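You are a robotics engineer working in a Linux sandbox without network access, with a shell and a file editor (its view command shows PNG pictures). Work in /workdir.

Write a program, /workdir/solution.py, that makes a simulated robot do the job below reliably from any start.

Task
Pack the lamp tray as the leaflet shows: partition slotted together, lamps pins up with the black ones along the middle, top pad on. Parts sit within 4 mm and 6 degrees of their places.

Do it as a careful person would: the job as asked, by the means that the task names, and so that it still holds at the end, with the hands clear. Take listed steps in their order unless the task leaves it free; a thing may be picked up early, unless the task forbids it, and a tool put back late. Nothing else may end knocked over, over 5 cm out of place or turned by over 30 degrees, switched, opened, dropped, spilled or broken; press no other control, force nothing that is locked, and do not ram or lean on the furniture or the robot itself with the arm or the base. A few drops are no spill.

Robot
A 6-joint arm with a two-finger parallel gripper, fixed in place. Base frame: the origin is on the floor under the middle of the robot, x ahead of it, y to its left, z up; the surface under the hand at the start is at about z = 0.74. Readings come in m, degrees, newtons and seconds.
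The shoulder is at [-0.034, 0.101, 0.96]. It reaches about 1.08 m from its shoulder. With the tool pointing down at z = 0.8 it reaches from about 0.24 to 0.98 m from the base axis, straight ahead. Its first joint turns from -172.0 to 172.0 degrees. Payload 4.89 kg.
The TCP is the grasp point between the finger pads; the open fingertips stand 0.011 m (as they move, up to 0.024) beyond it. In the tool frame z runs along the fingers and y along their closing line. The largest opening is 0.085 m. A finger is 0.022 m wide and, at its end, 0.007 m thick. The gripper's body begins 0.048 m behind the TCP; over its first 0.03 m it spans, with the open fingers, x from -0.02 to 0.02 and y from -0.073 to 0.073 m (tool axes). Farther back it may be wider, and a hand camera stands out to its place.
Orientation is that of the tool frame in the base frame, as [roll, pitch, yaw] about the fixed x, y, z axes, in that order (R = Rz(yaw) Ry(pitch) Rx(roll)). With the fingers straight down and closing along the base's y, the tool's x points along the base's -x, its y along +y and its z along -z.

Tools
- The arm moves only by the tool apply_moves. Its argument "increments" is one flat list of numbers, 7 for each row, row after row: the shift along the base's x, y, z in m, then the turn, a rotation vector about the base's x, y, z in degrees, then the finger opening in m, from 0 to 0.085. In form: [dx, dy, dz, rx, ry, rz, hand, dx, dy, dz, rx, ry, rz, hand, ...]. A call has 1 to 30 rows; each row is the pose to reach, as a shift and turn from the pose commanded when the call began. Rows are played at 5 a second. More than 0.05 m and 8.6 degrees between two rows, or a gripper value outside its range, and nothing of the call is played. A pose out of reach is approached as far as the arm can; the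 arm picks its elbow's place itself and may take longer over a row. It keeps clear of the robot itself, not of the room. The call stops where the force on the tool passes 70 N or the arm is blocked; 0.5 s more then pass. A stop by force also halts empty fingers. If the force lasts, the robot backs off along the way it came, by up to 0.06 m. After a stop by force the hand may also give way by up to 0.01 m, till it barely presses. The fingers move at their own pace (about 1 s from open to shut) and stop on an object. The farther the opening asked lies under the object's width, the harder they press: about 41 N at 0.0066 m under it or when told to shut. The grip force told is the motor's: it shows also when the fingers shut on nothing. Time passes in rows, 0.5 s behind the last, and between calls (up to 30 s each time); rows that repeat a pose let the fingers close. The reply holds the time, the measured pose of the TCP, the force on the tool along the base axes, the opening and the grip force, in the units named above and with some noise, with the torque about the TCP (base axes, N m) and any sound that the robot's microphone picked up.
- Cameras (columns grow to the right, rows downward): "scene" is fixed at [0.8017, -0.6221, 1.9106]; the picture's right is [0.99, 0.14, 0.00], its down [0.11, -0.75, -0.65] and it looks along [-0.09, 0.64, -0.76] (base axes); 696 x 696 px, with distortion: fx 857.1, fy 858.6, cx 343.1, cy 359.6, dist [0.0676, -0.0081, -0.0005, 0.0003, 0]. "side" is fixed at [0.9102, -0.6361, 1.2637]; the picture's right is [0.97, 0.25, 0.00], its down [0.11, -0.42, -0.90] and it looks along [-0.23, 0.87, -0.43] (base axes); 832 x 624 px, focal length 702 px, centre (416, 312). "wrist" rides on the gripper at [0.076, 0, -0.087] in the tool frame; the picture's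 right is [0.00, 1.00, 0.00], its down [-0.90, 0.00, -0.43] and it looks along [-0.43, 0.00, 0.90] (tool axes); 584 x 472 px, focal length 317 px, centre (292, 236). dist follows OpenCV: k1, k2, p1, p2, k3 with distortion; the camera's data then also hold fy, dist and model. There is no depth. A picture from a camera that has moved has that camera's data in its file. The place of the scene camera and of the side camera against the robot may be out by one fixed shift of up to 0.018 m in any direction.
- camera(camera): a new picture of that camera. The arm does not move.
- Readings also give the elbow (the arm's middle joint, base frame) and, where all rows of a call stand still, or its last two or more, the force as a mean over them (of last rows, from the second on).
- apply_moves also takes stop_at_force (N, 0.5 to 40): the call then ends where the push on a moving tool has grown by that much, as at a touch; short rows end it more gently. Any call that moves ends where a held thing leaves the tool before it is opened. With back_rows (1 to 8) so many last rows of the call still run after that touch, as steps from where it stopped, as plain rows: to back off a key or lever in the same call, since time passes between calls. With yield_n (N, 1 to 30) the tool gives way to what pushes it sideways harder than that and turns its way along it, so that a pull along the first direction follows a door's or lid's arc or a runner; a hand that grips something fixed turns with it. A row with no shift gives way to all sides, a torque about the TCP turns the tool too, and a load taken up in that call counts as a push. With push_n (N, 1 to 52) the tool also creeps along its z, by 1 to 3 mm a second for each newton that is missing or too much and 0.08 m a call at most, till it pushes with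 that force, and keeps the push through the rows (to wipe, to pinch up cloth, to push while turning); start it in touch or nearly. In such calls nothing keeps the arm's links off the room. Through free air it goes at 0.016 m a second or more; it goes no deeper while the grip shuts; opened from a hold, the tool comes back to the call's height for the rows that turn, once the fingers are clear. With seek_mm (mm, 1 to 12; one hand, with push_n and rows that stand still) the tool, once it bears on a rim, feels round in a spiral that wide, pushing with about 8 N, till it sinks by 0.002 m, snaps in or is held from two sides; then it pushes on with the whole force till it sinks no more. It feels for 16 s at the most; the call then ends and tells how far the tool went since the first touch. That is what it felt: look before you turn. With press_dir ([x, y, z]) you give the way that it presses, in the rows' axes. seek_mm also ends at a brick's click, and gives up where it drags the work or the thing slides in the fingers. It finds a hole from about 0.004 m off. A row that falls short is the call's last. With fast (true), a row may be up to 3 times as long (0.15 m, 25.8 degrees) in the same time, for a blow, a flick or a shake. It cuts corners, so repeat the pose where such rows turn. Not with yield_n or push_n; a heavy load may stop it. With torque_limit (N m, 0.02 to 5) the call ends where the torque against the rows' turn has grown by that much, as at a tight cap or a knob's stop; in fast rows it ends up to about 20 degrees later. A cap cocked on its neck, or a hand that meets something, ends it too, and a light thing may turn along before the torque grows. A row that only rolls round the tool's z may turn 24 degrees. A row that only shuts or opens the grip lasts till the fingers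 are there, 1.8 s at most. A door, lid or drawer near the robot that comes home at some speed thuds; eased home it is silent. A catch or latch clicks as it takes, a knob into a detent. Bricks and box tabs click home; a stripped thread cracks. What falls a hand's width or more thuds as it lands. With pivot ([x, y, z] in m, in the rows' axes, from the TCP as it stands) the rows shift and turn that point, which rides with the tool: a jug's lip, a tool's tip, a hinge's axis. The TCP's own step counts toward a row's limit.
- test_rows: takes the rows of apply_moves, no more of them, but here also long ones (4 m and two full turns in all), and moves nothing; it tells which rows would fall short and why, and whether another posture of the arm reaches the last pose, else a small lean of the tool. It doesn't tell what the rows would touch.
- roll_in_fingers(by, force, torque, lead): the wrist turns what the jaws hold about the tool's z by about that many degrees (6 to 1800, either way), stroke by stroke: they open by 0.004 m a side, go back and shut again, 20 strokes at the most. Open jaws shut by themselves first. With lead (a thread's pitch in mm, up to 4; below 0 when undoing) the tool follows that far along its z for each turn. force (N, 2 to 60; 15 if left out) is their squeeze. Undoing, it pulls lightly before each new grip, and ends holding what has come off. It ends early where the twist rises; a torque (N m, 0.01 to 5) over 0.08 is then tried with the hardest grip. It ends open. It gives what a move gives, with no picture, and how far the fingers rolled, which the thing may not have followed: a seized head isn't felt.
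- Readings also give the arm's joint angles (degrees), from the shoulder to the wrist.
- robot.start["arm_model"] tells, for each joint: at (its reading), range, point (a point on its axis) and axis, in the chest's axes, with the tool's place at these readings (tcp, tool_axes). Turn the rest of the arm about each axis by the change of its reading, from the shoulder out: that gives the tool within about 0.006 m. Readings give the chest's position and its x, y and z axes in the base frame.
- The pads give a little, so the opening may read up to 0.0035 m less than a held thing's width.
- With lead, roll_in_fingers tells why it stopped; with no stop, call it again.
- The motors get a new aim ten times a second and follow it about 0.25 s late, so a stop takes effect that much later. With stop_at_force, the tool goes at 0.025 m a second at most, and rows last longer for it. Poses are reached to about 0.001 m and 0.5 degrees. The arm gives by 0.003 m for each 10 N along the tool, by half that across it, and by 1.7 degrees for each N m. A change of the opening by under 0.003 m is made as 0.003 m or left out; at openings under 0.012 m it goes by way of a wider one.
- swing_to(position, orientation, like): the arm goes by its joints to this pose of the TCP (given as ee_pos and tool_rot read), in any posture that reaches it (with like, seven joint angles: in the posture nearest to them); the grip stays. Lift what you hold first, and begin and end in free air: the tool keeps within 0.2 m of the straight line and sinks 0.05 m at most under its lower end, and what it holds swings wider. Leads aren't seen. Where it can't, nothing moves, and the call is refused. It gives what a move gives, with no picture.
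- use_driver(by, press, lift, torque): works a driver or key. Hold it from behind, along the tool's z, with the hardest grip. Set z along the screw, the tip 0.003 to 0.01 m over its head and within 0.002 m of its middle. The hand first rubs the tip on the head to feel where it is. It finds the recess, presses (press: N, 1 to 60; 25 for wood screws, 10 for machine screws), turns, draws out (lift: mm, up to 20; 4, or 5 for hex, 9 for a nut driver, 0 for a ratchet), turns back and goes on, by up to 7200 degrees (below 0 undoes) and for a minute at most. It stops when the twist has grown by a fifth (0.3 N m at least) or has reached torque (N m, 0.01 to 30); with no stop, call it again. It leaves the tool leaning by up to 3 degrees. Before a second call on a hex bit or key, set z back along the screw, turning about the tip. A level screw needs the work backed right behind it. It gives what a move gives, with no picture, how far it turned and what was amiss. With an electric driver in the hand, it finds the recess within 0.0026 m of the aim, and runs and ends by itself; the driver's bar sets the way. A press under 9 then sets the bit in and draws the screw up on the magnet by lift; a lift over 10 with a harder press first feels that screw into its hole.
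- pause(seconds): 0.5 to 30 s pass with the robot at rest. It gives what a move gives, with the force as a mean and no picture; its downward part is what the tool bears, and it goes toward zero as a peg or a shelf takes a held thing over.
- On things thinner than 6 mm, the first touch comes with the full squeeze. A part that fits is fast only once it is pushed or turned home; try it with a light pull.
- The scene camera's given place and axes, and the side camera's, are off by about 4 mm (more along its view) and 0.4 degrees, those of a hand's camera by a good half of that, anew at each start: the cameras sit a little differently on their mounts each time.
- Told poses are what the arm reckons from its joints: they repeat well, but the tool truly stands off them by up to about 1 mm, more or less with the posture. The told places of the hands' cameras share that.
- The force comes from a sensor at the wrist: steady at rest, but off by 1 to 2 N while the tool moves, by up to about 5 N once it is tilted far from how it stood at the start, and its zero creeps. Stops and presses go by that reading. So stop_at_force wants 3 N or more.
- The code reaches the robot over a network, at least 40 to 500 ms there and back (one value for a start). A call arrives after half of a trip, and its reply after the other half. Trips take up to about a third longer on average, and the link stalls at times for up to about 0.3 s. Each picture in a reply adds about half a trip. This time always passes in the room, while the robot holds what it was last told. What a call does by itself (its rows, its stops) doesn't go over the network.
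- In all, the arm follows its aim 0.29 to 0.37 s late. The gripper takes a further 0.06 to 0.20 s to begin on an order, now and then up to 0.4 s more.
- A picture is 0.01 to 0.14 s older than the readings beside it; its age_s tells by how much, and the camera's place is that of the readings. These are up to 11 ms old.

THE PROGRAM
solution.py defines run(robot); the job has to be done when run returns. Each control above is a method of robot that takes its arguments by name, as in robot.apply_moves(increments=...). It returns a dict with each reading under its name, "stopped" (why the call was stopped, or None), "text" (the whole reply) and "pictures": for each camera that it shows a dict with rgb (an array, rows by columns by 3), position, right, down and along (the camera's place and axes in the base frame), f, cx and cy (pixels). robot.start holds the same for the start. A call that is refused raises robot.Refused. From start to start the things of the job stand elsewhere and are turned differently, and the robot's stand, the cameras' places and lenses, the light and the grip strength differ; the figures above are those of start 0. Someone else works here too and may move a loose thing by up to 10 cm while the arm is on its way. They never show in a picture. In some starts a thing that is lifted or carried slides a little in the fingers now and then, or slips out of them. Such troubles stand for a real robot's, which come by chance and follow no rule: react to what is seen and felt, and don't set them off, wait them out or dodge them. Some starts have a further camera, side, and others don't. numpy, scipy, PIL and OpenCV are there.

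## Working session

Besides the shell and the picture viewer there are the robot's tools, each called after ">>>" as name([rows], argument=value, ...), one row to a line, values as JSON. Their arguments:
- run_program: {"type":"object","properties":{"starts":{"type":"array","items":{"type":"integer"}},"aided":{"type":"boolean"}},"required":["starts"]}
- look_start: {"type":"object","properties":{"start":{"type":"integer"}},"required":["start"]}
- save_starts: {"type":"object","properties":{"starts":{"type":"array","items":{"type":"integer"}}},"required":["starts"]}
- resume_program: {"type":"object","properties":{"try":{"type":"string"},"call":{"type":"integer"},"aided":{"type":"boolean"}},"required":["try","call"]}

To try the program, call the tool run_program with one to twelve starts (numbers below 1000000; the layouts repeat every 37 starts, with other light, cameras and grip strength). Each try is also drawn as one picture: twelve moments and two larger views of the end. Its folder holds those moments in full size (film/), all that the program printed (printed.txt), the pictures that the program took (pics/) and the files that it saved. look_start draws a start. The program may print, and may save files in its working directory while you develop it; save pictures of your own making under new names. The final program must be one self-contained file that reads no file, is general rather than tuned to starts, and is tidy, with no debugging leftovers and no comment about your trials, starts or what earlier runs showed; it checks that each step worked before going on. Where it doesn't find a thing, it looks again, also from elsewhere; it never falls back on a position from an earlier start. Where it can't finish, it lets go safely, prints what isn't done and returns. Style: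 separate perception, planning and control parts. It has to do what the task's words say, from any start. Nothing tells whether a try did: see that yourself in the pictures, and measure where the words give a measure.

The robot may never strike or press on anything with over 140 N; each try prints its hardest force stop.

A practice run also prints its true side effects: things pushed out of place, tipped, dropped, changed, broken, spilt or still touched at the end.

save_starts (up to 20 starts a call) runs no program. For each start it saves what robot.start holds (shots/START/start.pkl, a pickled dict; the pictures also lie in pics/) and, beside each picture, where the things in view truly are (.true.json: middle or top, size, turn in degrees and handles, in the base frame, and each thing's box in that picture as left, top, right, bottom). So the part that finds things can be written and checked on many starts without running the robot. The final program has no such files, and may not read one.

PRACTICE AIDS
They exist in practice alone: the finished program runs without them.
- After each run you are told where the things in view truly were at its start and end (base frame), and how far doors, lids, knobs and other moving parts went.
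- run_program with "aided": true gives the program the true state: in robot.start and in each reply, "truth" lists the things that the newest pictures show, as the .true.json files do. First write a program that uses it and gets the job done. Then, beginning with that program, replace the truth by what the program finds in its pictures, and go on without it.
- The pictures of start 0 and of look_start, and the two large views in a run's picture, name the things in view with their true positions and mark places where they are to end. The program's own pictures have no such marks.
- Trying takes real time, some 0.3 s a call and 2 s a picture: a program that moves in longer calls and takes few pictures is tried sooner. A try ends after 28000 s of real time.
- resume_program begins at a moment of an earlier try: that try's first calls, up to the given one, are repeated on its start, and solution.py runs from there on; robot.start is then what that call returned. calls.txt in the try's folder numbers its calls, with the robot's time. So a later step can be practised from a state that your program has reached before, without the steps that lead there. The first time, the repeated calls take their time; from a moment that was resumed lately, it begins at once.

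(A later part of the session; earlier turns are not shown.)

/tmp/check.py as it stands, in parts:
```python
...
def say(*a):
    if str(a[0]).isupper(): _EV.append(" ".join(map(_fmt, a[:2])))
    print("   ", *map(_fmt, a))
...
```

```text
                                                                                                                                                                                                                                                                                                                                                                                                                                                                                                                                                                                                                                                                                                                                                                                                                                                                                                                                                                                                                                                                                                                                                                                                                                                                                                                                                                                                                                                                                                                                                                                                                                                                                                                                                                                                                                                                                                                                                                                                                                                                                                                                                                                                                                              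                                                                                                                                                                                                                                                      
SUMMARY packed 18 events ['GONE top pad', 'AGAIN top pad']
cpu 36.269776654 calls 451 pics 103

start 105: the program ran to its end; ended at 1016 s after 463 calls; force stops 0; side effects: none; picture: runs/025_start105/film.png
truly, at the start (base frame, m): lamp tray middle [0.77, 0.23, 0.764], turned 39.0 degrees; long partition strip middle [0.869, -0.024, 0.766], turned -46.0 degrees; long partition strip middle [0.893, 0.0, 0.766], turned -46.0 degrees; short partition strip middle [0.795, -0.094, 0.766], turned -46.0 degrees; short partition strip middle [0.82, -0.071, 0.766], turned -46.0 degrees; short partition strip middle [0.844, -0.047, 0.766], turned -46.0 degrees; white spot lamp middle [0.495, 0.195, 0.769], turned -15.0 degrees; white spot lamp middle [0.329, 0.327, 0.769], turned -143.0 degrees; white spot lamp middle [0.556, 0.297, 0.769], turned -137.0 degrees; white spot lamp middle [0.607, 0.465, 0.769], turned -73.0 degrees; black spot lamp middle [0.485, 0.369, 0.769], turned 117.0 degrees; black spot lamp middle [0.377, 0.393, 0.769], turned 163.0 degrees; black spot lamp middle [0.627, 0.35, 0.769], turned 52.0 degrees; black spot lamp middle [0.693, 0.624, 0.769], turned -113.0 degrees; white spot lamp middle [0.661, 0.052, 0.769], turned -30.0 degrees; white spot lamp middle [0.479, 0.469, 0.769], turned -135.0 degrees
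truly, at the end (base frame, m): lamp tray middle [0.77, 0.231, 0.764], turned 39.0 degrees; long partition strip middle [0.752, 0.253, 0.762], turned 39.0 degrees; long partition strip middle [0.787, 0.209, 0.762], turned 39.0 degrees; short partition strip middle [0.725, 0.195, 0.762], turned -51.0 degrees; short partition strip middle [0.814, 0.267, 0.762], turned -51.0 degrees; short partition strip middle [0.77, 0.231, 0.762], turned -51.0 degrees; white spot lamp middle [0.739, 0.133, 0.773], turned 41.0 degrees; white spot lamp middle [0.667, 0.222, 0.773], turned -142.0 degrees; white spot lamp middle [0.827, 0.204, 0.773], turned -142.0 degrees; white spot lamp middle [0.8, 0.329, 0.773], turned -141.0 degrees; black spot lamp middle [0.79, 0.249, 0.773], turned 40.0 degrees; black spot lamp middle [0.703, 0.177, 0.773], turned 40.0 degrees; black spot lamp middle [0.835, 0.285, 0.773], turned 39.0 degrees; black spot lamp middle [0.746, 0.212, 0.773], turned -142.0 degrees; white spot lamp middle [0.872, 0.241, 0.773], turned 39.0 degrees; white spot lamp middle [0.712, 0.258, 0.773], turned -141.0 degrees
                                                                                                                                                                                                                                                                                                                                                                                                                                                                                                                                                                                                                                                                                                                                                                                                                                                                                                                                                                                                                                                                                                                                                                                                                                                                                                                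                                                                                                                                                                                                                                                                                                                                                                                                                                                                                                                                                                                                                                                                                                                                                                                                                                                                                                                                                                                                                                                                                                                                                        
SUMMARY packed 18 events ['NOPICK black lamp', 'AGAIN black lamp', 'DOUBT white lamp']
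cpu 43.616736881 calls 463 pics 104

start 106: the program ran to its end; ended at 889 s after 448 calls; force stops 0; side effects: none; picture: runs/025_start106/film.png
truly, at the start (base frame, m): lamp tray middle [0.737, 0.235, 0.764], turned -139.0 degrees; long partition strip middle [0.82, -0.035, 0.766], turned -69.0 degrees; long partition strip middle [0.852, -0.022, 0.766], turned -69.0 degrees; short partition strip middle [0.725, -0.071, 0.766], turned -69.0 degrees; short partition strip middle [0.756, -0.059, 0.766], turned -69.0 degrees; short partition strip middle [0.788, -0.047, 0.766], turned -69.0 degrees; white spot lamp middle [0.433, 0.238, 0.769], turned 34.0 degrees; white spot lamp middle [0.309, 0.312, 0.769], turned -121.0 degrees; white spot lamp middle [0.616, 0.014, 0.769], turned -27.0 degrees; white spot lamp middle [0.448, 0.43, 0.769], turned -166.0 degrees; black spot lamp middle [0.56, 0.091, 0.769], turned 6.0 degrees; black spot lamp middle [0.352, 0.386, 0.769], turned -143.0 degrees; black spot lamp middle [0.595, 0.307, 0.769], turned 63.0 degrees; black spot lamp middle [0.53, 0.484, 0.769], turned 80.0 degrees; white spot lamp middle [0.601, 0.536, 0.769], turned -114.0 degrees; white spot lamp middle [0.456, 0.145, 0.769], turned 126.0 degrees
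truly, at the end (base frame, m): lamp tray middle [0.738, 0.234, 0.764], turned -139.0 degrees; long partition strip middle [0.719, 0.255, 0.762], turned 41.0 degrees; long partition strip middle [0.757, 0.213, 0.762], turned 41.0 degrees; short partition strip middle [0.695, 0.196, 0.762], turned -49.0 degrees; short partition strip middle [0.781, 0.272, 0.762], turned -49.0 degrees; short partition strip middle [0.738, 0.234, 0.762], turned -49.0 degrees; white spot lamp middle [0.754, 0.173, 0.773], turned 40.0 degrees; white spot lamp middle [0.636, 0.222, 0.773], turned -139.0 degrees; white spot lamp middle [0.839, 0.248, 0.773], turned 40.0 degrees; white spot lamp middle [0.711, 0.135, 0.773], turned -139.0 degrees; black spot lamp middle [0.759, 0.253, 0.773], turned 41.0 degrees; black spot lamp middle [0.674, 0.178, 0.773], turned -138.0 degrees; black spot lamp middle [0.802, 0.29, 0.773], turned 40.0 degrees; black spot lamp middle [0.715, 0.216, 0.773], turned 40.0 degrees; white spot lamp middle [0.721, 0.296, 0.773], turned -140.0 degrees; white spot lamp middle [0.797, 0.21, 0.773], turned 42.0 degrees
                                                                                                                                                                                                                                                                                                                                                                                                                                                                                                                                                                                                                                                                                                                                                                                                                                                                                                                                                                                                                                                                                                                                                                                                                                                                                                             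                                                                                                                                                                                                                                                                                                                                                                                                                                                                                                                                                                                                                                                                                                                                                                                                                                                                                                                                                                                                                                                                                                                                                                                                    
SUMMARY packed 18 events ['DOUBT white lamp']
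cpu 35.853105558 calls 448 pics 101

start 107: the program ran to its end; ended at 944 s after 446 calls; force stops 0; side effects: none; picture: runs/025_start107/film.png
truly, at the start (base frame, m): lamp tray middle [0.747, 0.223, 0.764], turned -71.0 degrees; long partition strip middle [0.853, -0.087, 0.766], turned -44.0 degrees; long partition strip middle [0.877, -0.062, 0.766], turned -44.0 degrees; short partition strip middle [0.782, -0.16, 0.766], turned -44.0 degrees; short partition strip middle [0.806, -0.135, 0.766], turned -44.0 degrees; short partition strip middle [0.83, -0.111, 0.766], turned -44.0 degrees; white spot lamp middle [0.696, -0.041, 0.769], turned -143.0 degrees; white spot lamp middle [0.361, 0.373, 0.769], turned 174.0 degrees; white spot lamp middle [0.521, 0.199, 0.769], turned 32.0 degrees; white spot lamp middle [0.527, 0.312, 0.769], turned 154.0 degrees; black spot lamp middle [0.427, 0.266, 0.769], turned -114.0 degrees; black spot lamp middle [0.502, 0.097, 0.769], turned 164.0 degrees; black spot lamp middle [0.72, 0.502, 0.769], turned -144.0 degrees; black spot lamp middle [0.508, 0.445, 0.769], turned 113.0 degrees; white spot lamp middle [0.66, 0.06, 0.769], turned -136.0 degrees; white spot lamp middle [0.393, 0.465, 0.769], turned -179.0 degrees
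truly, at the end (base frame, m): lamp tray middle [0.747, 0.223, 0.764], turned -71.0 degrees; long partition strip middle [0.719, 0.214, 0.762], turned -71.0 degrees; long partition strip middle [0.773, 0.233, 0.762], turned -71.0 degrees; short partition strip middle [0.765, 0.17, 0.762], turned 19.0 degrees; short partition strip middle [0.728, 0.278, 0.762], turned 19.0 degrees; short partition strip middle [0.746, 0.223, 0.762], turned 19.0 degrees; white spot lamp middle [0.664, 0.285, 0.773], turned -71.0 degrees; white spot lamp middle [0.702, 0.177, 0.773], turned 108.0 degrees; white spot lamp middle [0.773, 0.323, 0.773], turned 109.0 degrees; white spot lamp middle [0.827, 0.161, 0.773], turned 108.0 degrees; black spot lamp middle [0.755, 0.196, 0.773], turned -71.0 degrees; black spot lamp middle [0.718, 0.305, 0.773], turned 110.0 degrees; black spot lamp middle [0.736, 0.251, 0.773], turned 110.0 degrees; black spot lamp middle [0.774, 0.142, 0.773], turned 108.0 degrees; white spot lamp middle [0.791, 0.269, 0.773], turned -70.0 degrees; white spot lamp middle [0.72, 0.124, 0.773], turned 109.0 degrees
                                                                                                                                                                                                                                                                                                                                                                                                                                                                                                                                                                                                                                                                                                                                                                                                                                                                                                                                                                                                                                                                                                                                                                                                                                                                                                             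                                                                                                                                                                                                                                                                                                                                                                                                                                                                                                                                                                                                                                                                                                                                                                                                                                                                                                                                                                                                                                                                                                                                                                                          
SUMMARY packed 18 events ['SHORT 4', 'DOUBT white lamp']
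cpu 36.735463667 calls 446 pics 98

start 108: the program ran to its end; ended at 1197 s after 528 calls; force stops 0; side effects: none; picture: runs/025_start108/film.png
truly, at the start (base frame, m): lamp tray middle [0.745, 0.138, 0.764], turned -45.0 degrees; long partition strip middle [0.866, -0.178, 0.766], turned -51.0 degrees; long partition strip middle [0.892, -0.157, 0.766], turned -51.0 degrees; short partition strip middle [0.787, -0.242, 0.766], turned -51.0 degrees; short partition strip middle [0.813, -0.221, 0.766], turned -51.0 degrees; short partition strip middle [0.839, -0.199, 0.766], turned -51.0 degrees; white spot lamp middle [0.46, 0.115, 0.769], turned -32.0 degrees; white spot lamp middle [0.311, 0.278, 0.769], turned -81.0 degrees; white spot lamp middle [0.499, 0.224, 0.769], turned 119.0 degrees; white spot lamp middle [0.654, 0.013, 0.769], turned -167.0 degrees; black spot lamp middle [0.38, 0.206, 0.769], turned -50.0 degrees; black spot lamp middle [0.413, 0.3, 0.769], turned 6.0 degrees; black spot lamp middle [0.608, 0.254, 0.769], turned 64.0 degrees; black spot lamp middle [0.562, 0.338, 0.769], turned 127.0 degrees; white spot lamp middle [0.612, 0.086, 0.769], turned 46.0 degrees; white spot lamp middle [0.456, 0.377, 0.769], turned -162.0 degrees
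truly, at the end (base frame, m): lamp tray middle [0.745, 0.138, 0.764], turned -44.0 degrees; long partition strip middle [0.724, 0.118, 0.762], turned -44.0 degrees; long partition strip middle [0.764, 0.159, 0.762], turned -44.0 degrees; short partition strip middle [0.785, 0.099, 0.762], turned 46.0 degrees; short partition strip middle [0.703, 0.178, 0.762], turned 46.0 degrees; short partition strip middle [0.744, 0.139, 0.762], turned 46.0 degrees; white spot lamp middle [0.644, 0.156, 0.773], turned -45.0 degrees; white spot lamp middle [0.768, 0.038, 0.773], turned -44.0 degrees; white spot lamp middle [0.806, 0.159, 0.773], turned 135.0 degrees; white spot lamp middle [0.764, 0.2, 0.773], turned 137.0 degrees; black spot lamp middle [0.807, 0.078, 0.773], turned -45.0 degrees; black spot lamp middle [0.765, 0.118, 0.773], turned -44.0 degrees; black spot lamp middle [0.684, 0.197, 0.773], turned 136.0 degrees; black spot lamp middle [0.724, 0.158, 0.773], turned -44.0 degrees; white spot lamp middle [0.723, 0.238, 0.773], turned 137.0 degrees; white spot lamp middle [0.846, 0.12, 0.773], turned 137.0 degrees
                                                                                                                                                                                                                                                                                                                                                                                                                                                                                                                                                                                                                                                                                                                                                                                                                                                                                                                                                                                                                                                                                                                                                                                                                                                                                                              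                                                                                                                                                                                                                                                                                                                                                                                                                                                                                                                                                                                                                                                                                                                                                                                                                                                                                                                                                                                                                                        
SUMMARY packed 18 events ['SHORT 7', 'REGRIP white lamp', 'GONE white lamp', 'AGAIN white lamp', 'SLIPPED black lamp 230 95', 'RESCUE black lamp 50 762', 'AGAIN black lamp', 'SHORT 4', 'SHORT 4']
cpu 85.08179921099999 calls 528 pics 122

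start 109: the program ran to its end; ended at 905 s after 453 calls; force stops 0; side effects: none; picture: runs/025_start109/film.png
truly, at the start (base frame, m): lamp tray middle [0.716, 0.264, 0.764], turned -44.0 degrees; long partition strip middle [0.835, 0.01, 0.766], turned -61.0 degrees; long partition strip middle [0.865, 0.026, 0.766], turned -61.0 degrees; short partition strip middle [0.746, -0.039, 0.766], turned -61.0 degrees; short partition strip middle [0.775, -0.022, 0.766], turned -61.0 degrees; short partition strip middle [0.805, -0.006, 0.766], turned -61.0 degrees; white spot lamp middle [0.499, 0.336, 0.769], turned -41.0 degrees; white spot lamp middle [0.329, 0.406, 0.769], turned 22.0 degrees; white spot lamp middle [0.646, 0.472, 0.769], turned -106.0 degrees; white spot lamp middle [0.531, 0.194, 0.769], turned -178.0 degrees; black spot lamp middle [0.656, 0.115, 0.769], turned 66.0 degrees; black spot lamp middle [0.398, 0.46, 0.769], turned 10.0 degrees; black spot lamp middle [0.554, 0.391, 0.769], turned -44.0 degrees; black spot lamp middle [0.554, 0.5, 0.769], turned 112.0 degrees; white spot lamp middle [0.455, 0.401, 0.769], turned 135.0 degrees; white spot lamp middle [0.471, 0.553, 0.769], turned -177.0 degrees
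truly, at the end (base frame, m): lamp tray middle [0.717, 0.265, 0.764], turned -44.0 degrees; long partition strip middle [0.696, 0.244, 0.762], turned -44.0 degrees; long partition strip middle [0.736, 0.286, 0.762], turned -44.0 degrees; short partition strip middle [0.757, 0.225, 0.762], turned 47.0 degrees; short partition strip middle [0.675, 0.304, 0.762], turned 47.0 degrees; short partition strip middle [0.716, 0.265, 0.762], turned 47.0 degrees; white spot lamp middle [0.776, 0.287, 0.773], turned -45.0 degrees; white spot lamp middle [0.739, 0.165, 0.773], turned -43.0 degrees; white spot lamp middle [0.735, 0.326, 0.773], turned -44.0 degrees; white spot lamp middle [0.694, 0.365, 0.773], turned 139.0 degrees; black spot lamp middle [0.654, 0.323, 0.773], turned 136.0 degrees; black spot lamp middle [0.777, 0.205, 0.773], turned -43.0 degrees; black spot lamp middle [0.695, 0.285, 0.773], turned -44.0 degrees; black spot lamp middle [0.737, 0.245, 0.773], turned 136.0 degrees; white spot lamp middle [0.817, 0.247, 0.773], turned 136.0 degrees; white spot lamp middle [0.656, 0.243, 0.773], turned 136.0 degrees
                                                                                                                                                                                                                                                                                                                                                                                                                                                                                                                                                                                                                                                                                                                                                                                                                                                                                                                                                                                                                                                                                                                                                                                                                                                                                                           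                                                                                                                                                                                                                                                                                                                                                                                                                                                                                                                                                                                                                                                                                                                                                                                                                                                                                                                                                                                                                                                                                                                                                                                
SUMMARY packed 18 events ['SHORT 9', 'SHORT 5', 'DOUBT white lamp']
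cpu 35.091271469 calls 453 pics 101

start 110: the program ran to its end; ended at 921 s after 458 calls; force stops 0; side effects: none; picture: runs/025_start110/film.png
truly, at the start (base frame, m): lamp tray middle [0.864, 0.164, 0.764], turned 59.0 degrees; long partition strip middle [1.001, -0.078, 0.766], turned -40.0 degrees; long partition strip middle [1.023, -0.052, 0.766], turned -40.0 degrees; short partition strip middle [0.935, -0.156, 0.766], turned -40.0 degrees; short partition strip middle [0.957, -0.13, 0.766], turned -40.0 degrees; short partition strip middle [0.979, -0.104, 0.766], turned -40.0 degrees; white spot lamp middle [0.609, 0.179, 0.769], turned -24.0 degrees; white spot lamp middle [0.512, 0.292, 0.769], turned 84.0 degrees; white spot lamp middle [0.748, 0.594, 0.769], turned 1.0 degrees; white spot lamp middle [0.655, 0.39, 0.769], turned -84.0 degrees; black spot lamp middle [0.665, 0.098, 0.769], turned -118.0 degrees; black spot lamp middle [0.54, 0.39, 0.769], turned 10.0 degrees; black spot lamp middle [0.723, 0.324, 0.769], turned 137.0 degrees; black spot lamp middle [0.798, 0.507, 0.769], turned 88.0 degrees; white spot lamp middle [0.654, 0.27, 0.769], turned 86.0 degrees; white spot lamp middle [0.588, 0.469, 0.769], turned -164.0 degrees
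truly, at the end (base frame, m): lamp tray middle [0.865, 0.164, 0.764], turned 59.0 degrees; long partition strip middle [0.84, 0.179, 0.762], turned -121.0 degrees; long partition strip middle [0.889, 0.149, 0.762], turned -121.0 degrees; short partition strip middle [0.835, 0.115, 0.762], turned -31.0 degrees; short partition strip middle [0.894, 0.213, 0.762], turned -31.0 degrees; short partition strip middle [0.865, 0.164, 0.762], turned -31.0 degrees; white spot lamp middle [0.959, 0.208, 0.773], turned -121.0 degrees; white spot lamp middle [0.86, 0.267, 0.773], turned 60.0 degrees; white spot lamp middle [0.772, 0.12, 0.773], turned -121.0 degrees; white spot lamp middle [0.869, 0.061, 0.773], turned -121.0 degrees; black spot lamp middle [0.908, 0.237, 0.773], turned -120.0 degrees; black spot lamp middle [0.82, 0.09, 0.773], turned 59.0 degrees; black spot lamp middle [0.878, 0.188, 0.773], turned 59.0 degrees; black spot lamp middle [0.849, 0.14, 0.773], turned 60.0 degrees; white spot lamp middle [0.899, 0.11, 0.773], turned 60.0 degrees; white spot lamp middle [0.8, 0.169, 0.773], turned -121.0 degrees
                                                                                                                                                                                                                                                                                                                                                                                                                                                                                                                                                                                                                                                                                                                                                                                                                                                                                                                                                                                                                                                                                                                                                                                                                                                                                                                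                                                                                                                                                                                                                                                                                                                                                                                                                                                                                                                                                                                                                                                                                                                                                                                                                                                                                                                                                                                                                                                                                                                                                                                                                    
SUMMARY packed 18 events []
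cpu 57.41425538 calls 458 pics 109

start 111: the program ran to its end; ended at 1013 s after 485 calls; force stops 0; side effects: none; picture: runs/025_start111/film.png
truly, at the start (base frame, m): lamp tray middle [0.743, 0.274, 0.764], turned 58.0 degrees; long partition strip middle [0.83, 0.005, 0.766], turned -55.0 degrees; long partition strip middle [0.858, 0.024, 0.766], turned -55.0 degrees; short partition strip middle [0.746, -0.053, 0.766], turned -55.0 degrees; short partition strip middle [0.774, -0.034, 0.766], turned -55.0 degrees; short partition strip middle [0.802, -0.014, 0.766], turned -55.0 degrees; white spot lamp middle [0.641, 0.072, 0.769], turned 33.0 degrees; white spot lamp middle [0.395, 0.321, 0.769], turned -78.0 degrees; white spot lamp middle [0.655, 0.666, 0.769], turned -133.0 degrees; white spot lamp middle [0.511, 0.339, 0.769], turned -101.0 degrees; black spot lamp middle [0.458, 0.267, 0.769], turned -52.0 degrees; black spot lamp middle [0.341, 0.4, 0.769], turned 174.0 degrees; black spot lamp middle [0.498, 0.203, 0.769], turned -139.0 degrees; black spot lamp middle [0.585, 0.509, 0.769], turned -117.0 degrees; white spot lamp middle [0.471, 0.458, 0.769], turned 146.0 degrees; white spot lamp middle [0.663, 0.427, 0.769], turned 36.0 degrees
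truly, at the end (base frame, m): lamp tray middle [0.742, 0.275, 0.764], turned 58.0 degrees; long partition strip middle [0.718, 0.289, 0.762], turned 58.0 degrees; long partition strip middle [0.766, 0.259, 0.762], turned 58.0 degrees; short partition strip middle [0.712, 0.226, 0.762], turned -32.0 degrees; short partition strip middle [0.772, 0.323, 0.762], turned -32.0 degrees; short partition strip middle [0.742, 0.274, 0.762], turned -32.0 degrees; white spot lamp middle [0.836, 0.317, 0.773], turned 58.0 degrees; white spot lamp middle [0.709, 0.329, 0.773], turned -122.0 degrees; white spot lamp middle [0.648, 0.232, 0.773], turned -122.0 degrees; white spot lamp middle [0.745, 0.172, 0.773], turned -122.0 degrees; black spot lamp middle [0.726, 0.25, 0.773], turned -122.0 degrees; black spot lamp middle [0.697, 0.202, 0.773], turned 58.0 degrees; black spot lamp middle [0.787, 0.347, 0.773], turned -123.0 degrees; black spot lamp middle [0.756, 0.299, 0.773], turned -122.0 degrees; white spot lamp middle [0.739, 0.377, 0.773], turned 58.0 degrees; white spot lamp middle [0.805, 0.269, 0.773], turned 58.0 degrees
                                                                                                                                                                                                                                                                                                                                                                                                                                                                                                                                                                                                                                                                                                                                                                                                                                                                                                                                                                                                                                                                                                                                                                                                                                                                                                          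                                                                                                                                                                                                                                                                                                                                                                                                                                                                                                                                                                                                                                                                                                                                                                                                                                                                                                                                                                                                                                                                                                                                          
SUMMARY packed 18 events ['SLIPPED white lamp 19 287', 'AGAIN white lamp', 'SHORT 8', 'REGRIP black lamp']
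cpu 45.439337445 calls 485 pics 112
```

```bash
cd /workdir/dev && cat ends.py; python3 ends.py 25; cd ..; grep -h "packed top pad" runs/025_*/printed.txt
```

```text
import sys
from tools import *
n=int(sys.argv[1]);ims=[];lab=[]
for d in sorted(glob.glob(f'/workdir/runs/{n:03d}_start*')):
    k=d.split('start')[-1];L=Log(n,k);i=len(L)-1;v=L.view(i);tray=L.things(i)[0].pose
    xs,ys=np.meshgrid(np.arange(-.135,.135,.0007),np.arange(.1,-.1,-.0007))
    P=place(tray,np.dstack([xs,ys,np.full_like(xs,.05)]))
    ims.append(np.clip(v.at('colour',P),0,255).astype(np.uint8));lab.append(k)
mont(ims,'/workdir/v/a.png',4,1,labels=lab)
    packed top pad [-0.0 0.3 -0.6 | -0.2 0.0 -0.0] 0.9912
    packed top pad [-0.1 0.5 -0.3 | -0.3 0.0 0.2] 1.0000
    packed top pad [0.9 1.1 -0.8 | -0.2 0.1 0.3] 1.0000
    packed top pad [-0.8 0.5 -0.8 | -0.3 0.1 0.5] 1.0000
    packed top pad [0.2 0.3 -0.6 | -0.3 0.1 0.1] 1.0000
    packed top pad [-0.2 0.1 -0.6 | -0.1 -0.0 0.2] 0.9907
    packed top pad [-1.0 0.5 -0.8 | 0.2 0.2 -0.3] 0.9950
    packed top pad [0.4 -0.0 -0.6 | 0.0 0.0 0.4] 0.9960
    packed top pad [-1.2 -1.1 -0.9 | -0.4 -0.1 0.1] 1.0000
    packed top pad [0.0 0.2 -0.6 | -0.3 0.1 -0.0] 1.0000
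    packed top pad [0.5 0.2 -0.5 | -0.3 -0.0 -0.1] 1.0000
    packed top pad [0.3 -0.7 -0.9 | -0.0 0.0 -0.4] 1.0000
```

View /workdir/v/a.png

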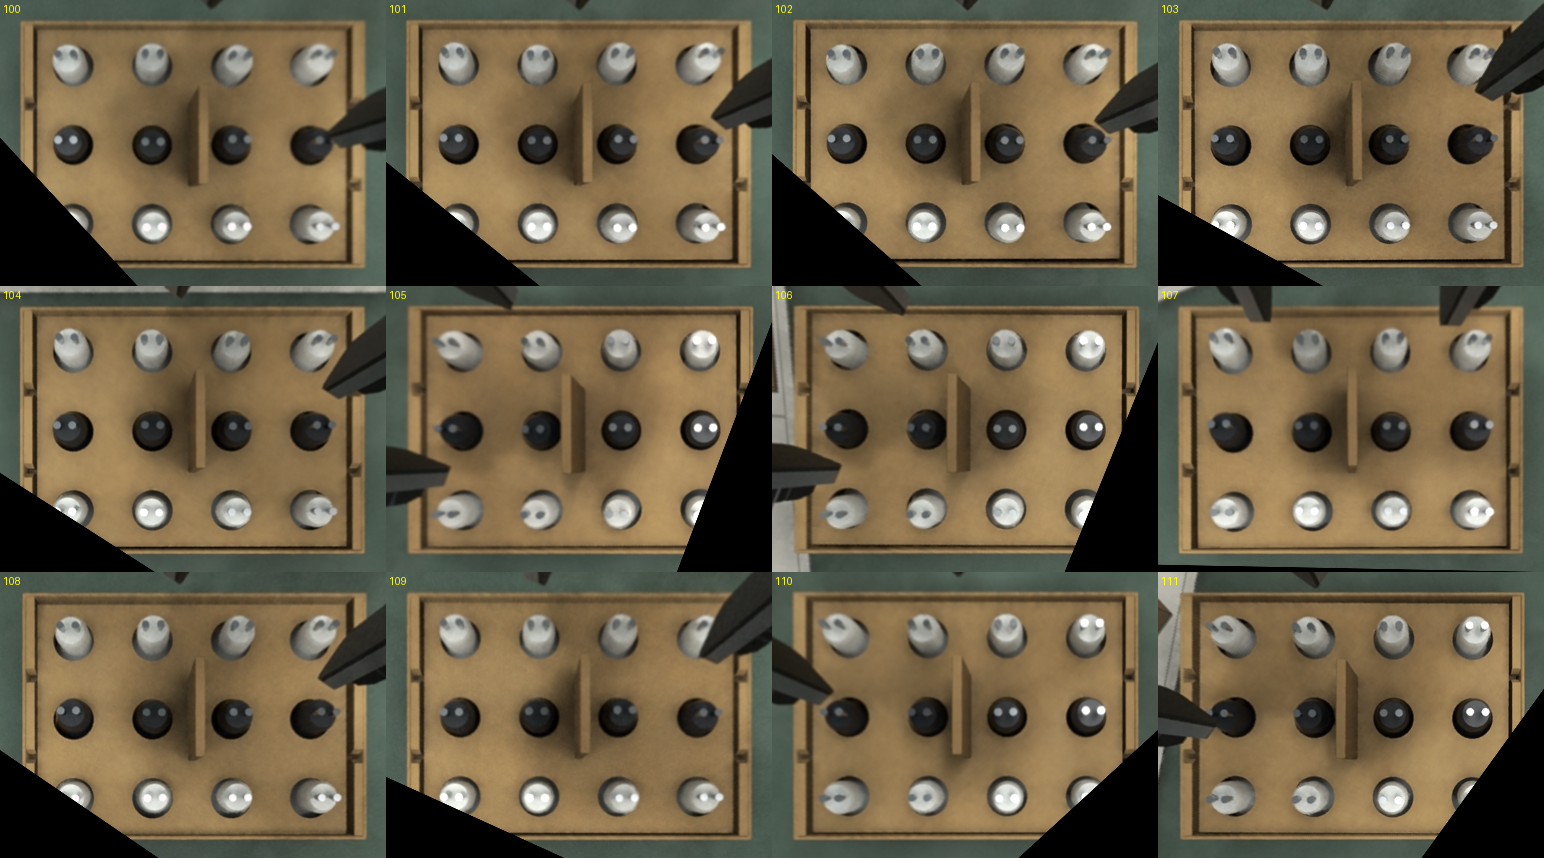

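```bash
cd /workdir; grep -n -B8 -A22 "REGRIP" runs/025_start108/printed.txt | cut -c1-170 | head -60; grep -n -B14 -A4 "REGRIP" runs/025_start111/printed.txt | cut -c1-170
```

```text
108-    tray [0.2 0.0 0.0 | 0.0 0.0 -0.0] 0.9946 0.0001
109-    packed white lamp [-0.9 -0.3 0.0 | 0.0 0.0 6.4] 0.6661
110-PIC 43 call 190 wrist t 417.8
111-    tray [-0.1 -0.2 0.0 | 0.0 0.0 -0.0] 1.0000 0.0000
112-    packed white lamp [-0.2 -0.1 0.0 | 0.0 0.0 5.2] 0.6934
113-PIC 44 call 192 wrist t 422.9
114-    tray [-0.1 0.4 0.0 | 0.0 0.0 0.1] 0.9778 0.0000
115-    packed white lamp [-1.6 -0.1 0.0 | 0.0 0.0 6.4] 0.5199
116:    REGRIP white lamp
117-    gripped 0.0225
118-PIC 45 call 200 wrist t 439.2
119-    tray [0.1 -0.1 0.0 | 0.0 0.0 -0.0] 0.9887 0.0000
120-    lowered 0.0007 (0.0000 -0.2000 0.3000) (0.0300 0.0200 0.0300)
121-PIC 46 call 209 wrist t 458.9
122-    tray [-0.3 -0.1 0.0 | 0.0 0.0 -0.0] 0.9736 0.0000
123-    packed white lamp [-1.8 0.0 0.0 | 0.0 0.0 1.5] 0.5125
124-PIC 47 call 211 scene t 463.5
125-PIC 48 call 213 wrist t 466.9
126-PIC 49 call 215 wrist t 470.1
127-    lamp [499.0 223.7 739.3 | 0.0 0.0 0.0] [498.8 223.7 739.3 | 0.0 0.0 119.3] 0.7292
128-PIC 50 call 217 wrist t 473.9
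129-    above [0.1 -0.7 0.0 | 0.0 0.0 -0.0] 1.0000 0.0001
130-    gripped 0.0225
131-PIC 51 call 224 wrist t 489.3
132-    tray [0.5 0.1 0.0 | 0.0 0.0 0.0] 0.9876 0.0001
133-    lowered 0.0008 (-0.2000 -0.4000 -0.2000) (0.0300 0.0000 0.0400)
134-PIC 52 call 233 wrist t 508.6
135-    tray [-0.3 -0.3 0.0 | 0.0 0.0 -0.0] 0.9954 0.0000
136-    packed white lamp [1.0 -0.4 0.0 | 0.0 0.0 -1.5] 0.7043
137-PIC 53 call 235 wrist t 512.4
138-    lamp [460.7 114.3 739.3 | 0.0 0.0 0.0] [460.3 114.3 739.3 | 0.0 0.0 147.4] 0.4941
--
332-    in hand [0.0 -0.0 0.1 | -0.1 -0.1 0.1] 0.7661 0.0001
333-    tray [-1.4 0.1 0.0 | 0.0 0.0 -0.1] 0.7500 0.0004
334-    lowered 0.0007 (0.3000 -0.3000 0.5000) (0.0100 0.0700 0.0500)
335-PIC 121 call 527 wrist t 1191.6
336-    tray [1.1 -0.2 0.0 | 0.0 0.0 -0.0] 1.0000 0.0000
337-    packed top pad [-1.2 -1.1 -0.9 | -0.4 -0.1 0.1] 1.0000
338-The tray is packed.
339-                                                                                                                                                                      
340:SUMMARY packed 18 events ['SHORT 7', 'REGRIP white lamp', 'GONE white lamp', 'AGAIN white lamp', 'SLIPPED black lamp 230 95', 'RESCUE black lamp 50 762', 'AGAIN black
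341-cpu 85.08179921099999 calls 528 pics 122
182-    tray [0.1 0.1 0.0 | 0.0 0.0 -0.0] 0.9948 0.0001
183-    lowered 0.0009 (1.0000 0.6000 0.2000) (-0.1000 0.1400 0.0300)
184-PIC 73 call 327 wrist t 688.3
185-    tray [0.1 -0.0 0.0 | 0.0 0.0 0.0] 0.9896 0.0000
186-    packed black lamp [-0.2 -0.3 0.0 | 0.0 0.0 176.2] 0.8473
187-PIC 74 call 329 wrist t 691.9
188-    tray [0.1 -0.1 0.0 | 0.0 0.0 0.0] 0.8289 0.0000
189-    packed black lamp [-0.1 -0.4 0.0 | 0.0 0.0 176.2] 0.8095
190-PIC 75 call 331 wrist t 695.6
191-    tray [-0.3 0.2 0.0 | 0.0 0.0 -0.0] 0.9530 0.0000
192-    packed black lamp [0.1 -0.4 0.0 | 0.0 0.0 175.5] 0.7801
193-PIC 76 call 333 wrist t 700.8
194-    tray [-0.0 -0.1 0.0 | 0.0 0.0 0.0] 0.9895 0.0000
195-    packed black lamp [-0.2 -0.3 0.0 | 0.0 0.0 175.9] 0.8437
196:    REGRIP black lamp
197-    gripped 0.0223
198-PIC 77 call 341 wrist t 717.4
199-    tray [0.1 -0.0 0.0 | 0.0 0.0 0.0] 0.9577 0.0000
200-    lowered 0.0001 (1.4000 -0.1000 0.7000) (0.0000 0.1800 0.0100)
--
281-PIC 108 call 461 wrist t 954.8
282-    above [-0.1 0.1 0.0 | 0.0 0.0 0.0] 1.0000 0.0000
283-    gripped 0.0060
284-PIC 109 call 468 wrist t 971.2
285-    in hand [-0.0 0.2 0.7 | 0.0 0.3 0.0] 0.8909 0.0001
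286-PIC 110 call 473 wrist t 984.4
287-    in hand [-0.0 -0.0 0.0 | 0.0 -0.0 -0.0] 0.9055 0.0001
288-    tray [-0.1 -0.2 0.0 | 0.0 0.0 -0.0] 0.9929 0.0000
289-    lowered 0.0005 (1.7000 0.4000 0.1000) (-0.0600 0.1900 0.0600)
290-PIC 111 call 484 wrist t 1009.1
291-    tray [0.2 -0.1 0.0 | 0.0 0.0 0.0] 0.9969 0.0000
292-    packed top pad [0.3 -0.7 -0.9 | -0.0 0.0 -0.4] 1.0000
293-The tray is packed.
294-                                                                                                                                                                      
295:SUMMARY packed 18 events ['SLIPPED white lamp 19 287', 'AGAIN white lamp', 'SHORT 8', 'REGRIP black lamp']
296-cpu 45.439337445 calls 485 pics 112
```

```bash
cd /workdir && python3 -m pyflakes --version 2>&1 | head -1; python3 -m flake8 --version 2>&1 | head -1; python3 -m black --version 2>&1 | head -1; for n in 100 105 110; do echo $n $(cat src/*.py | grep -v '^\s*say(' | awk -v n=$n 'length>n' | wc -l); done; cat > dev/final.py <<'EOF'
"""writes the final file: the sources without their say() lines"""
import glob, sys, ast
lines = "".join(open(p).read() for p in sorted(glob.glob("/workdir/src/*.py"))).split("\n")
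out = []
for line in lines:
    if line.strip().startswith("say("):
        continue
    out.append(line)
text = "\n".join(out)
ast.parse(text)
assert "say(" not in text
open(sys.argv[1], "w").write(text)
EOF
grep -n -B1 "say(" src/*.py | grep -E "^\S+-\s*(if|else|elif|except|for).*:$" 
```

```text
python3.13: No module named pyflakes
python3.13: No module named flake8
python3.13: No module named black
100 68
105 25
110 9
src/e_job.py-347-            if not self.refresh_tray(view) and slot.shape is not PAD:
src/e_job.py-467-        if short > 0.003:
src/e_job.py-479-            if not take_aim(transfer):
src/e_job.py-499-        if not self.approach(part, transfer):
src/e_job.py-508-                elif hand.cargo is None:
src/e_job.py-512-                if hand.cargo is not None:
src/e_job.py-515-        except Slipped as slip:
src/e_job.py-538-            if self.hand.cargo is None:
src/e_job.py-542-        except Slipped as slip:
src/e_job.py-584-        if transfer is not None:
src/e_job.py-588-        if plan is not None:
src/e_job.py-649-        for slot in self.scout.doubtful_lamps():
```

```bash
cd /workdir && grep -n -E '^.{101,}$' src/*.py | grep -v 'say(' | cut -c5-150 | sed -E 's/_[a-z]+\.py//' 
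```

```text
a:218:                edges.append(segment((side * half, y, 0.002), (side * half, y, top - 0.002), side * X, 0.002))
a:232:        margin = [(x, z, -0.012 * self.length / 6) for x in xs[::2] + 0.008 for z in (-0.006, top + 0.006)]
a:279:        margin = (1.1 * length, 1.12 * width, 1) * np.clip(ring((0, 0, self.THICKNESS), 1.42, 20), -1, 1)
a:281:                         ((webs, 0.0004), (self.holes, -0.0016), (margin, -0.0004)) for point in points])
a:348:    """A lamp as it is taken by its rim: origin a radius under the rim's middle, y across the lamp."""
a:364:            self.boxes.append(box((side * 0.044, side * 0.066), (-width, width), (floor, self.HEIGHT)))
a:365:            edges.append(segment((-0.042, side * width, floor), (0.042, side * width, floor), side * Y, 0.002))
a:366:            edges.append(segment((side * length, -0.08, floor), (side * length, 0.08, floor), side * X))
b:108:                    np.minimum(soft(0.12 - greenness, 0.04), soft(0.33 - np.abs(warmth - 0.2), 0.05)),
b:109:                    np.minimum(soft(0.21 - greenness, 0.04), soft(0.19 - np.abs(warmth - 0.27), 0.05)))),
b:292:    along, outward = (view.project(place(pose, samples[:, :3] + 1e-4 * samples[:, k:k + 3])) - pixels
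b:308:    merit = np.where((here >= before) & (here >= after), here, 0) * (1 - 0.4 * (steps[1:-1] / reach) ** 2)
b:328:def fit_shape(views, shape, pose, free=ON_BENCH, reaches=(8, 5, 3, 2), hiders=(), sigmas=(0.01, 5.0),
b:395:    spots = np.float32(cv2.filter2D(edges.real, -1, head.real) + cv2.filter2D(edges.imag, -1, head.imag))
b:399:        spoke = lamp.PIN_OFFSET * np.array([np.cos(np.radians(grid[2])), np.sin(np.radians(grid[2]))])
b:418:    above, below = (tints(view.at("colour", points + height * Z) + 30)[0] for height in (0.0014, -0.0014))
b:447:    fits = [attempt(pose @ shift(*offset)) for pose in seeds for offset in offsets[:15 if contents else 1]]
b:469:            for pose, score in scan_lamps(view, lamp.colour, bench_z, centre, radius) if score > 0.5]
b:498:    fits = [fit_strip(view, strip.shape, strip.pose, [other for other in strips if other is not strip])
b:522:        pixels = np.dstack(np.meshgrid(np.arange(width), np.arange(height)))[1::self.STEP, 1::self.STEP]
b:526:        open_to_view = 1.0 - np.float32(cv2.morphologyEx(coloured, cv2.MORPH_OPEN, np.ones((91, 91))))
b:534:        depth = cv2.resize(depth.astype(np.float32), (width, height), interpolation=cv2.INTER_NEAREST)
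b:543:        return found[..., 0] * (np.linalg.norm(points - self.view.eye, axis=-1) < found[..., 1] + 0.004)
b:560:    steps[:, :3, :3] = Rotation.from_rotvec(rng.normal(size=(count, 3)) * size * turns, True).as_matrix()
b:573:        return sum(each.score(shape.skin, frames) for each in evidence) - 5 * np.maximum(centre[2] - lowest, 0)
b:580:    frames[:, :3, 3], frames[:, :3, :3] = points, Rotation.from_euler("ZYX", angles, True).as_matrix()
b:600:            poses(scan_strips(view, [(strip, 0.0)], centre[2] + foot, centre, radius, range(0, 180, 2)))]
b:604:    """The fit of a part in any attitude near a place on the bench, or None if nothing shows there."""
b:611:        fits = [fit_shape(views, shape.contour, pose, ANY_WAY, (6, 4, 3, 2, 2), things, (0.003, 3.0))
c:10:DESCENT = ((0.0, 0.0), (0.015, 0.0), (0.03, 0.004), (0.06, 0.01))  # height over a grip, room to spare
c:155:                         for swing in (20, 42, -2, -24, 62) for radius in (0.65, 0.47, 0.3, 0.83, 1.0)])
c:269:                    (0.0, -0.02, 0.02, -0.04, 0.04, -0.06, 0.06), shut=0.031, margin=-0.0015, sink=0.0025),
c:277:SCOOPS = tuple(itertools.product(range(-24, 25, 12), (0.0, -0.045, 0.045, -0.06, 0.06), range(-42, 43, 6)))
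c:340:        stops = [(transfer.above(part, height), transfer.opening, spare) for height, spare in DESCENT]
c:353:    for tilt, slide, lean in sorted(grips or itertools.product(TILTS, hold.slides, hold.leans), key=awkwardness):
c:354:        sway = 1.7 * shape.HEIGHT * abs(np.sin(np.radians(lean))) if isinstance(shape, Strip) else 0.0
c:355:        transfers = [Transfer(grip_on(shape, heading, tilt, slide, lean), grip_on(shape, heading, tilt, slide),
c:367:    Where no finger gets under it, it is first taken by its edges and laid across a corner of the tray.
c:370:        return plan_transfer(arm, bench, fallen, either_way(inverse(bench.tray.pose) @ home), tool, SCOOPS)
c:377:    spots = [upright((x * TRAY.OUTER[0], y * TRAY.OUTER[1], TRAY.HEIGHT), bearing((x, y)) + 90) @ shift(y=0.03)
c:408:        return arm.clearance(tool, opening, things, bench.height, spacing=FINE) if workable(arm, tool, 0.04) else -1.0
c:411:    options = sorted(itertools.product(headings, range(-120, 121, 8), (0.005, 0.0025)), key=awkwardness)
c:418:        stance = raised(turn(Y * slant), shape.RADIUS * abs(np.sin(np.radians(slant)))) @ turn(-Z * heading)
c:442:        transfer = distance(lamp.pose, neck) < 0.1 and plan_rescue(arm, bench, lamp, places, [stray])
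c:450:    return raised(hand_pose(point, heading, tilt), fingertip_drop(tilt)) @ shift(z=-finger_reach(0.0))
c:456:    ends = place(seat, [(side * (strip.shape.length / 2 - 0.025), 0, Strip.HEIGHT) for side in (1, -1)])
c:465:    """A pose of the shut fingers on a hemmed-in part and a way to drag it into the open, or None."""
c:470:        gaps = np.array([clearance(hull + share * way, 0.0, things) for share in (0.1, 0.3, 0.6, 1)])
c:478:    for way, tilt, veer in itertools.product(ways, range(0, 37, 6), sorted(range(-180, 180, 15), key=abs)):
d:31:        pose[:3, :3] = Rotation.from_euler("xyz", self.reading["tool_rot"], degrees=True).as_matrix()
e:46:        """Pictures from high up: of the hinted poses that are within reach, then of the whole bench."""
e:52:            yield self.view_of(spot, 0.34, 10.0, heading, 25 * (radius > 0.9), 0.06), height, spot, 0.4
e:143:        bench.loose = [thing for thing in bench.loose if not isinstance(thing.shape, Strip)] + strips
e:213:        guess = min(bench.of_shape(lamp), key=lambda thing: distance(thing.pose, bench.tray.pose)).pose
e:249:            if not any(self.note_pad(*area) for area in self.sweep(poses(scan_pad(*self.overview())))):
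e:254:        return bench.of_shape(pad)[0] if self.note_pad(view, bench.height, origin(guess.pose), 0.15) else None
e:317:                yield self.view_of(origin(seat()) + Strip.HEIGHT * Z, 0.19, 33.0, across + veer, opening=0.08)
e:340:        """Pins are faint against a white lamp, but they do not show in their very place by chance."""
e:341:        return strength > (FAINT if isinstance(slot.shape, Lamp) else CLEAR) and self.bench.in_place(part, slot)
e:363:            middle = np.mean([place(bench.tray.pose @ slot.pose, Lamp.HEIGHT * Z) for slot in pair], axis=0)
e:366:            doubtful += [slot for slot in pair if not (seen and self.confirms(slot, *self.sight(view, slot)))]
e:385:        there = self.hand.travel(self.arm.drawn_in(transfer.above(part, 0.06)), bench, transfer.opening)
e:562:        plan = isinstance(part.shape, Strip) and plan_righting(self.arm, self.bench, part, home, self.hand.tool)
e:599:        """A strip or the pad that has gone astray near a spot, or None; lamps are stood up instead."""
e:614:            if not self.bench.in_place(part, slot) and slot.engages(inverse(self.bench.tray.pose) @ part.pose):
e:623:        stations = sorted(self.arm.stations(self.bench.height), key=lambda spot: np.linalg.norm(spot - tray))
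e:636:                part = self.scout.find(slot.shape) or self.scout.find(slot.shape) or self.search(slot.shape)
e:670:                hand.feel_to(raised(hand.tool, self.bench.height - (hand.tool @ hand.cargo.pose)[2, 3]))
```

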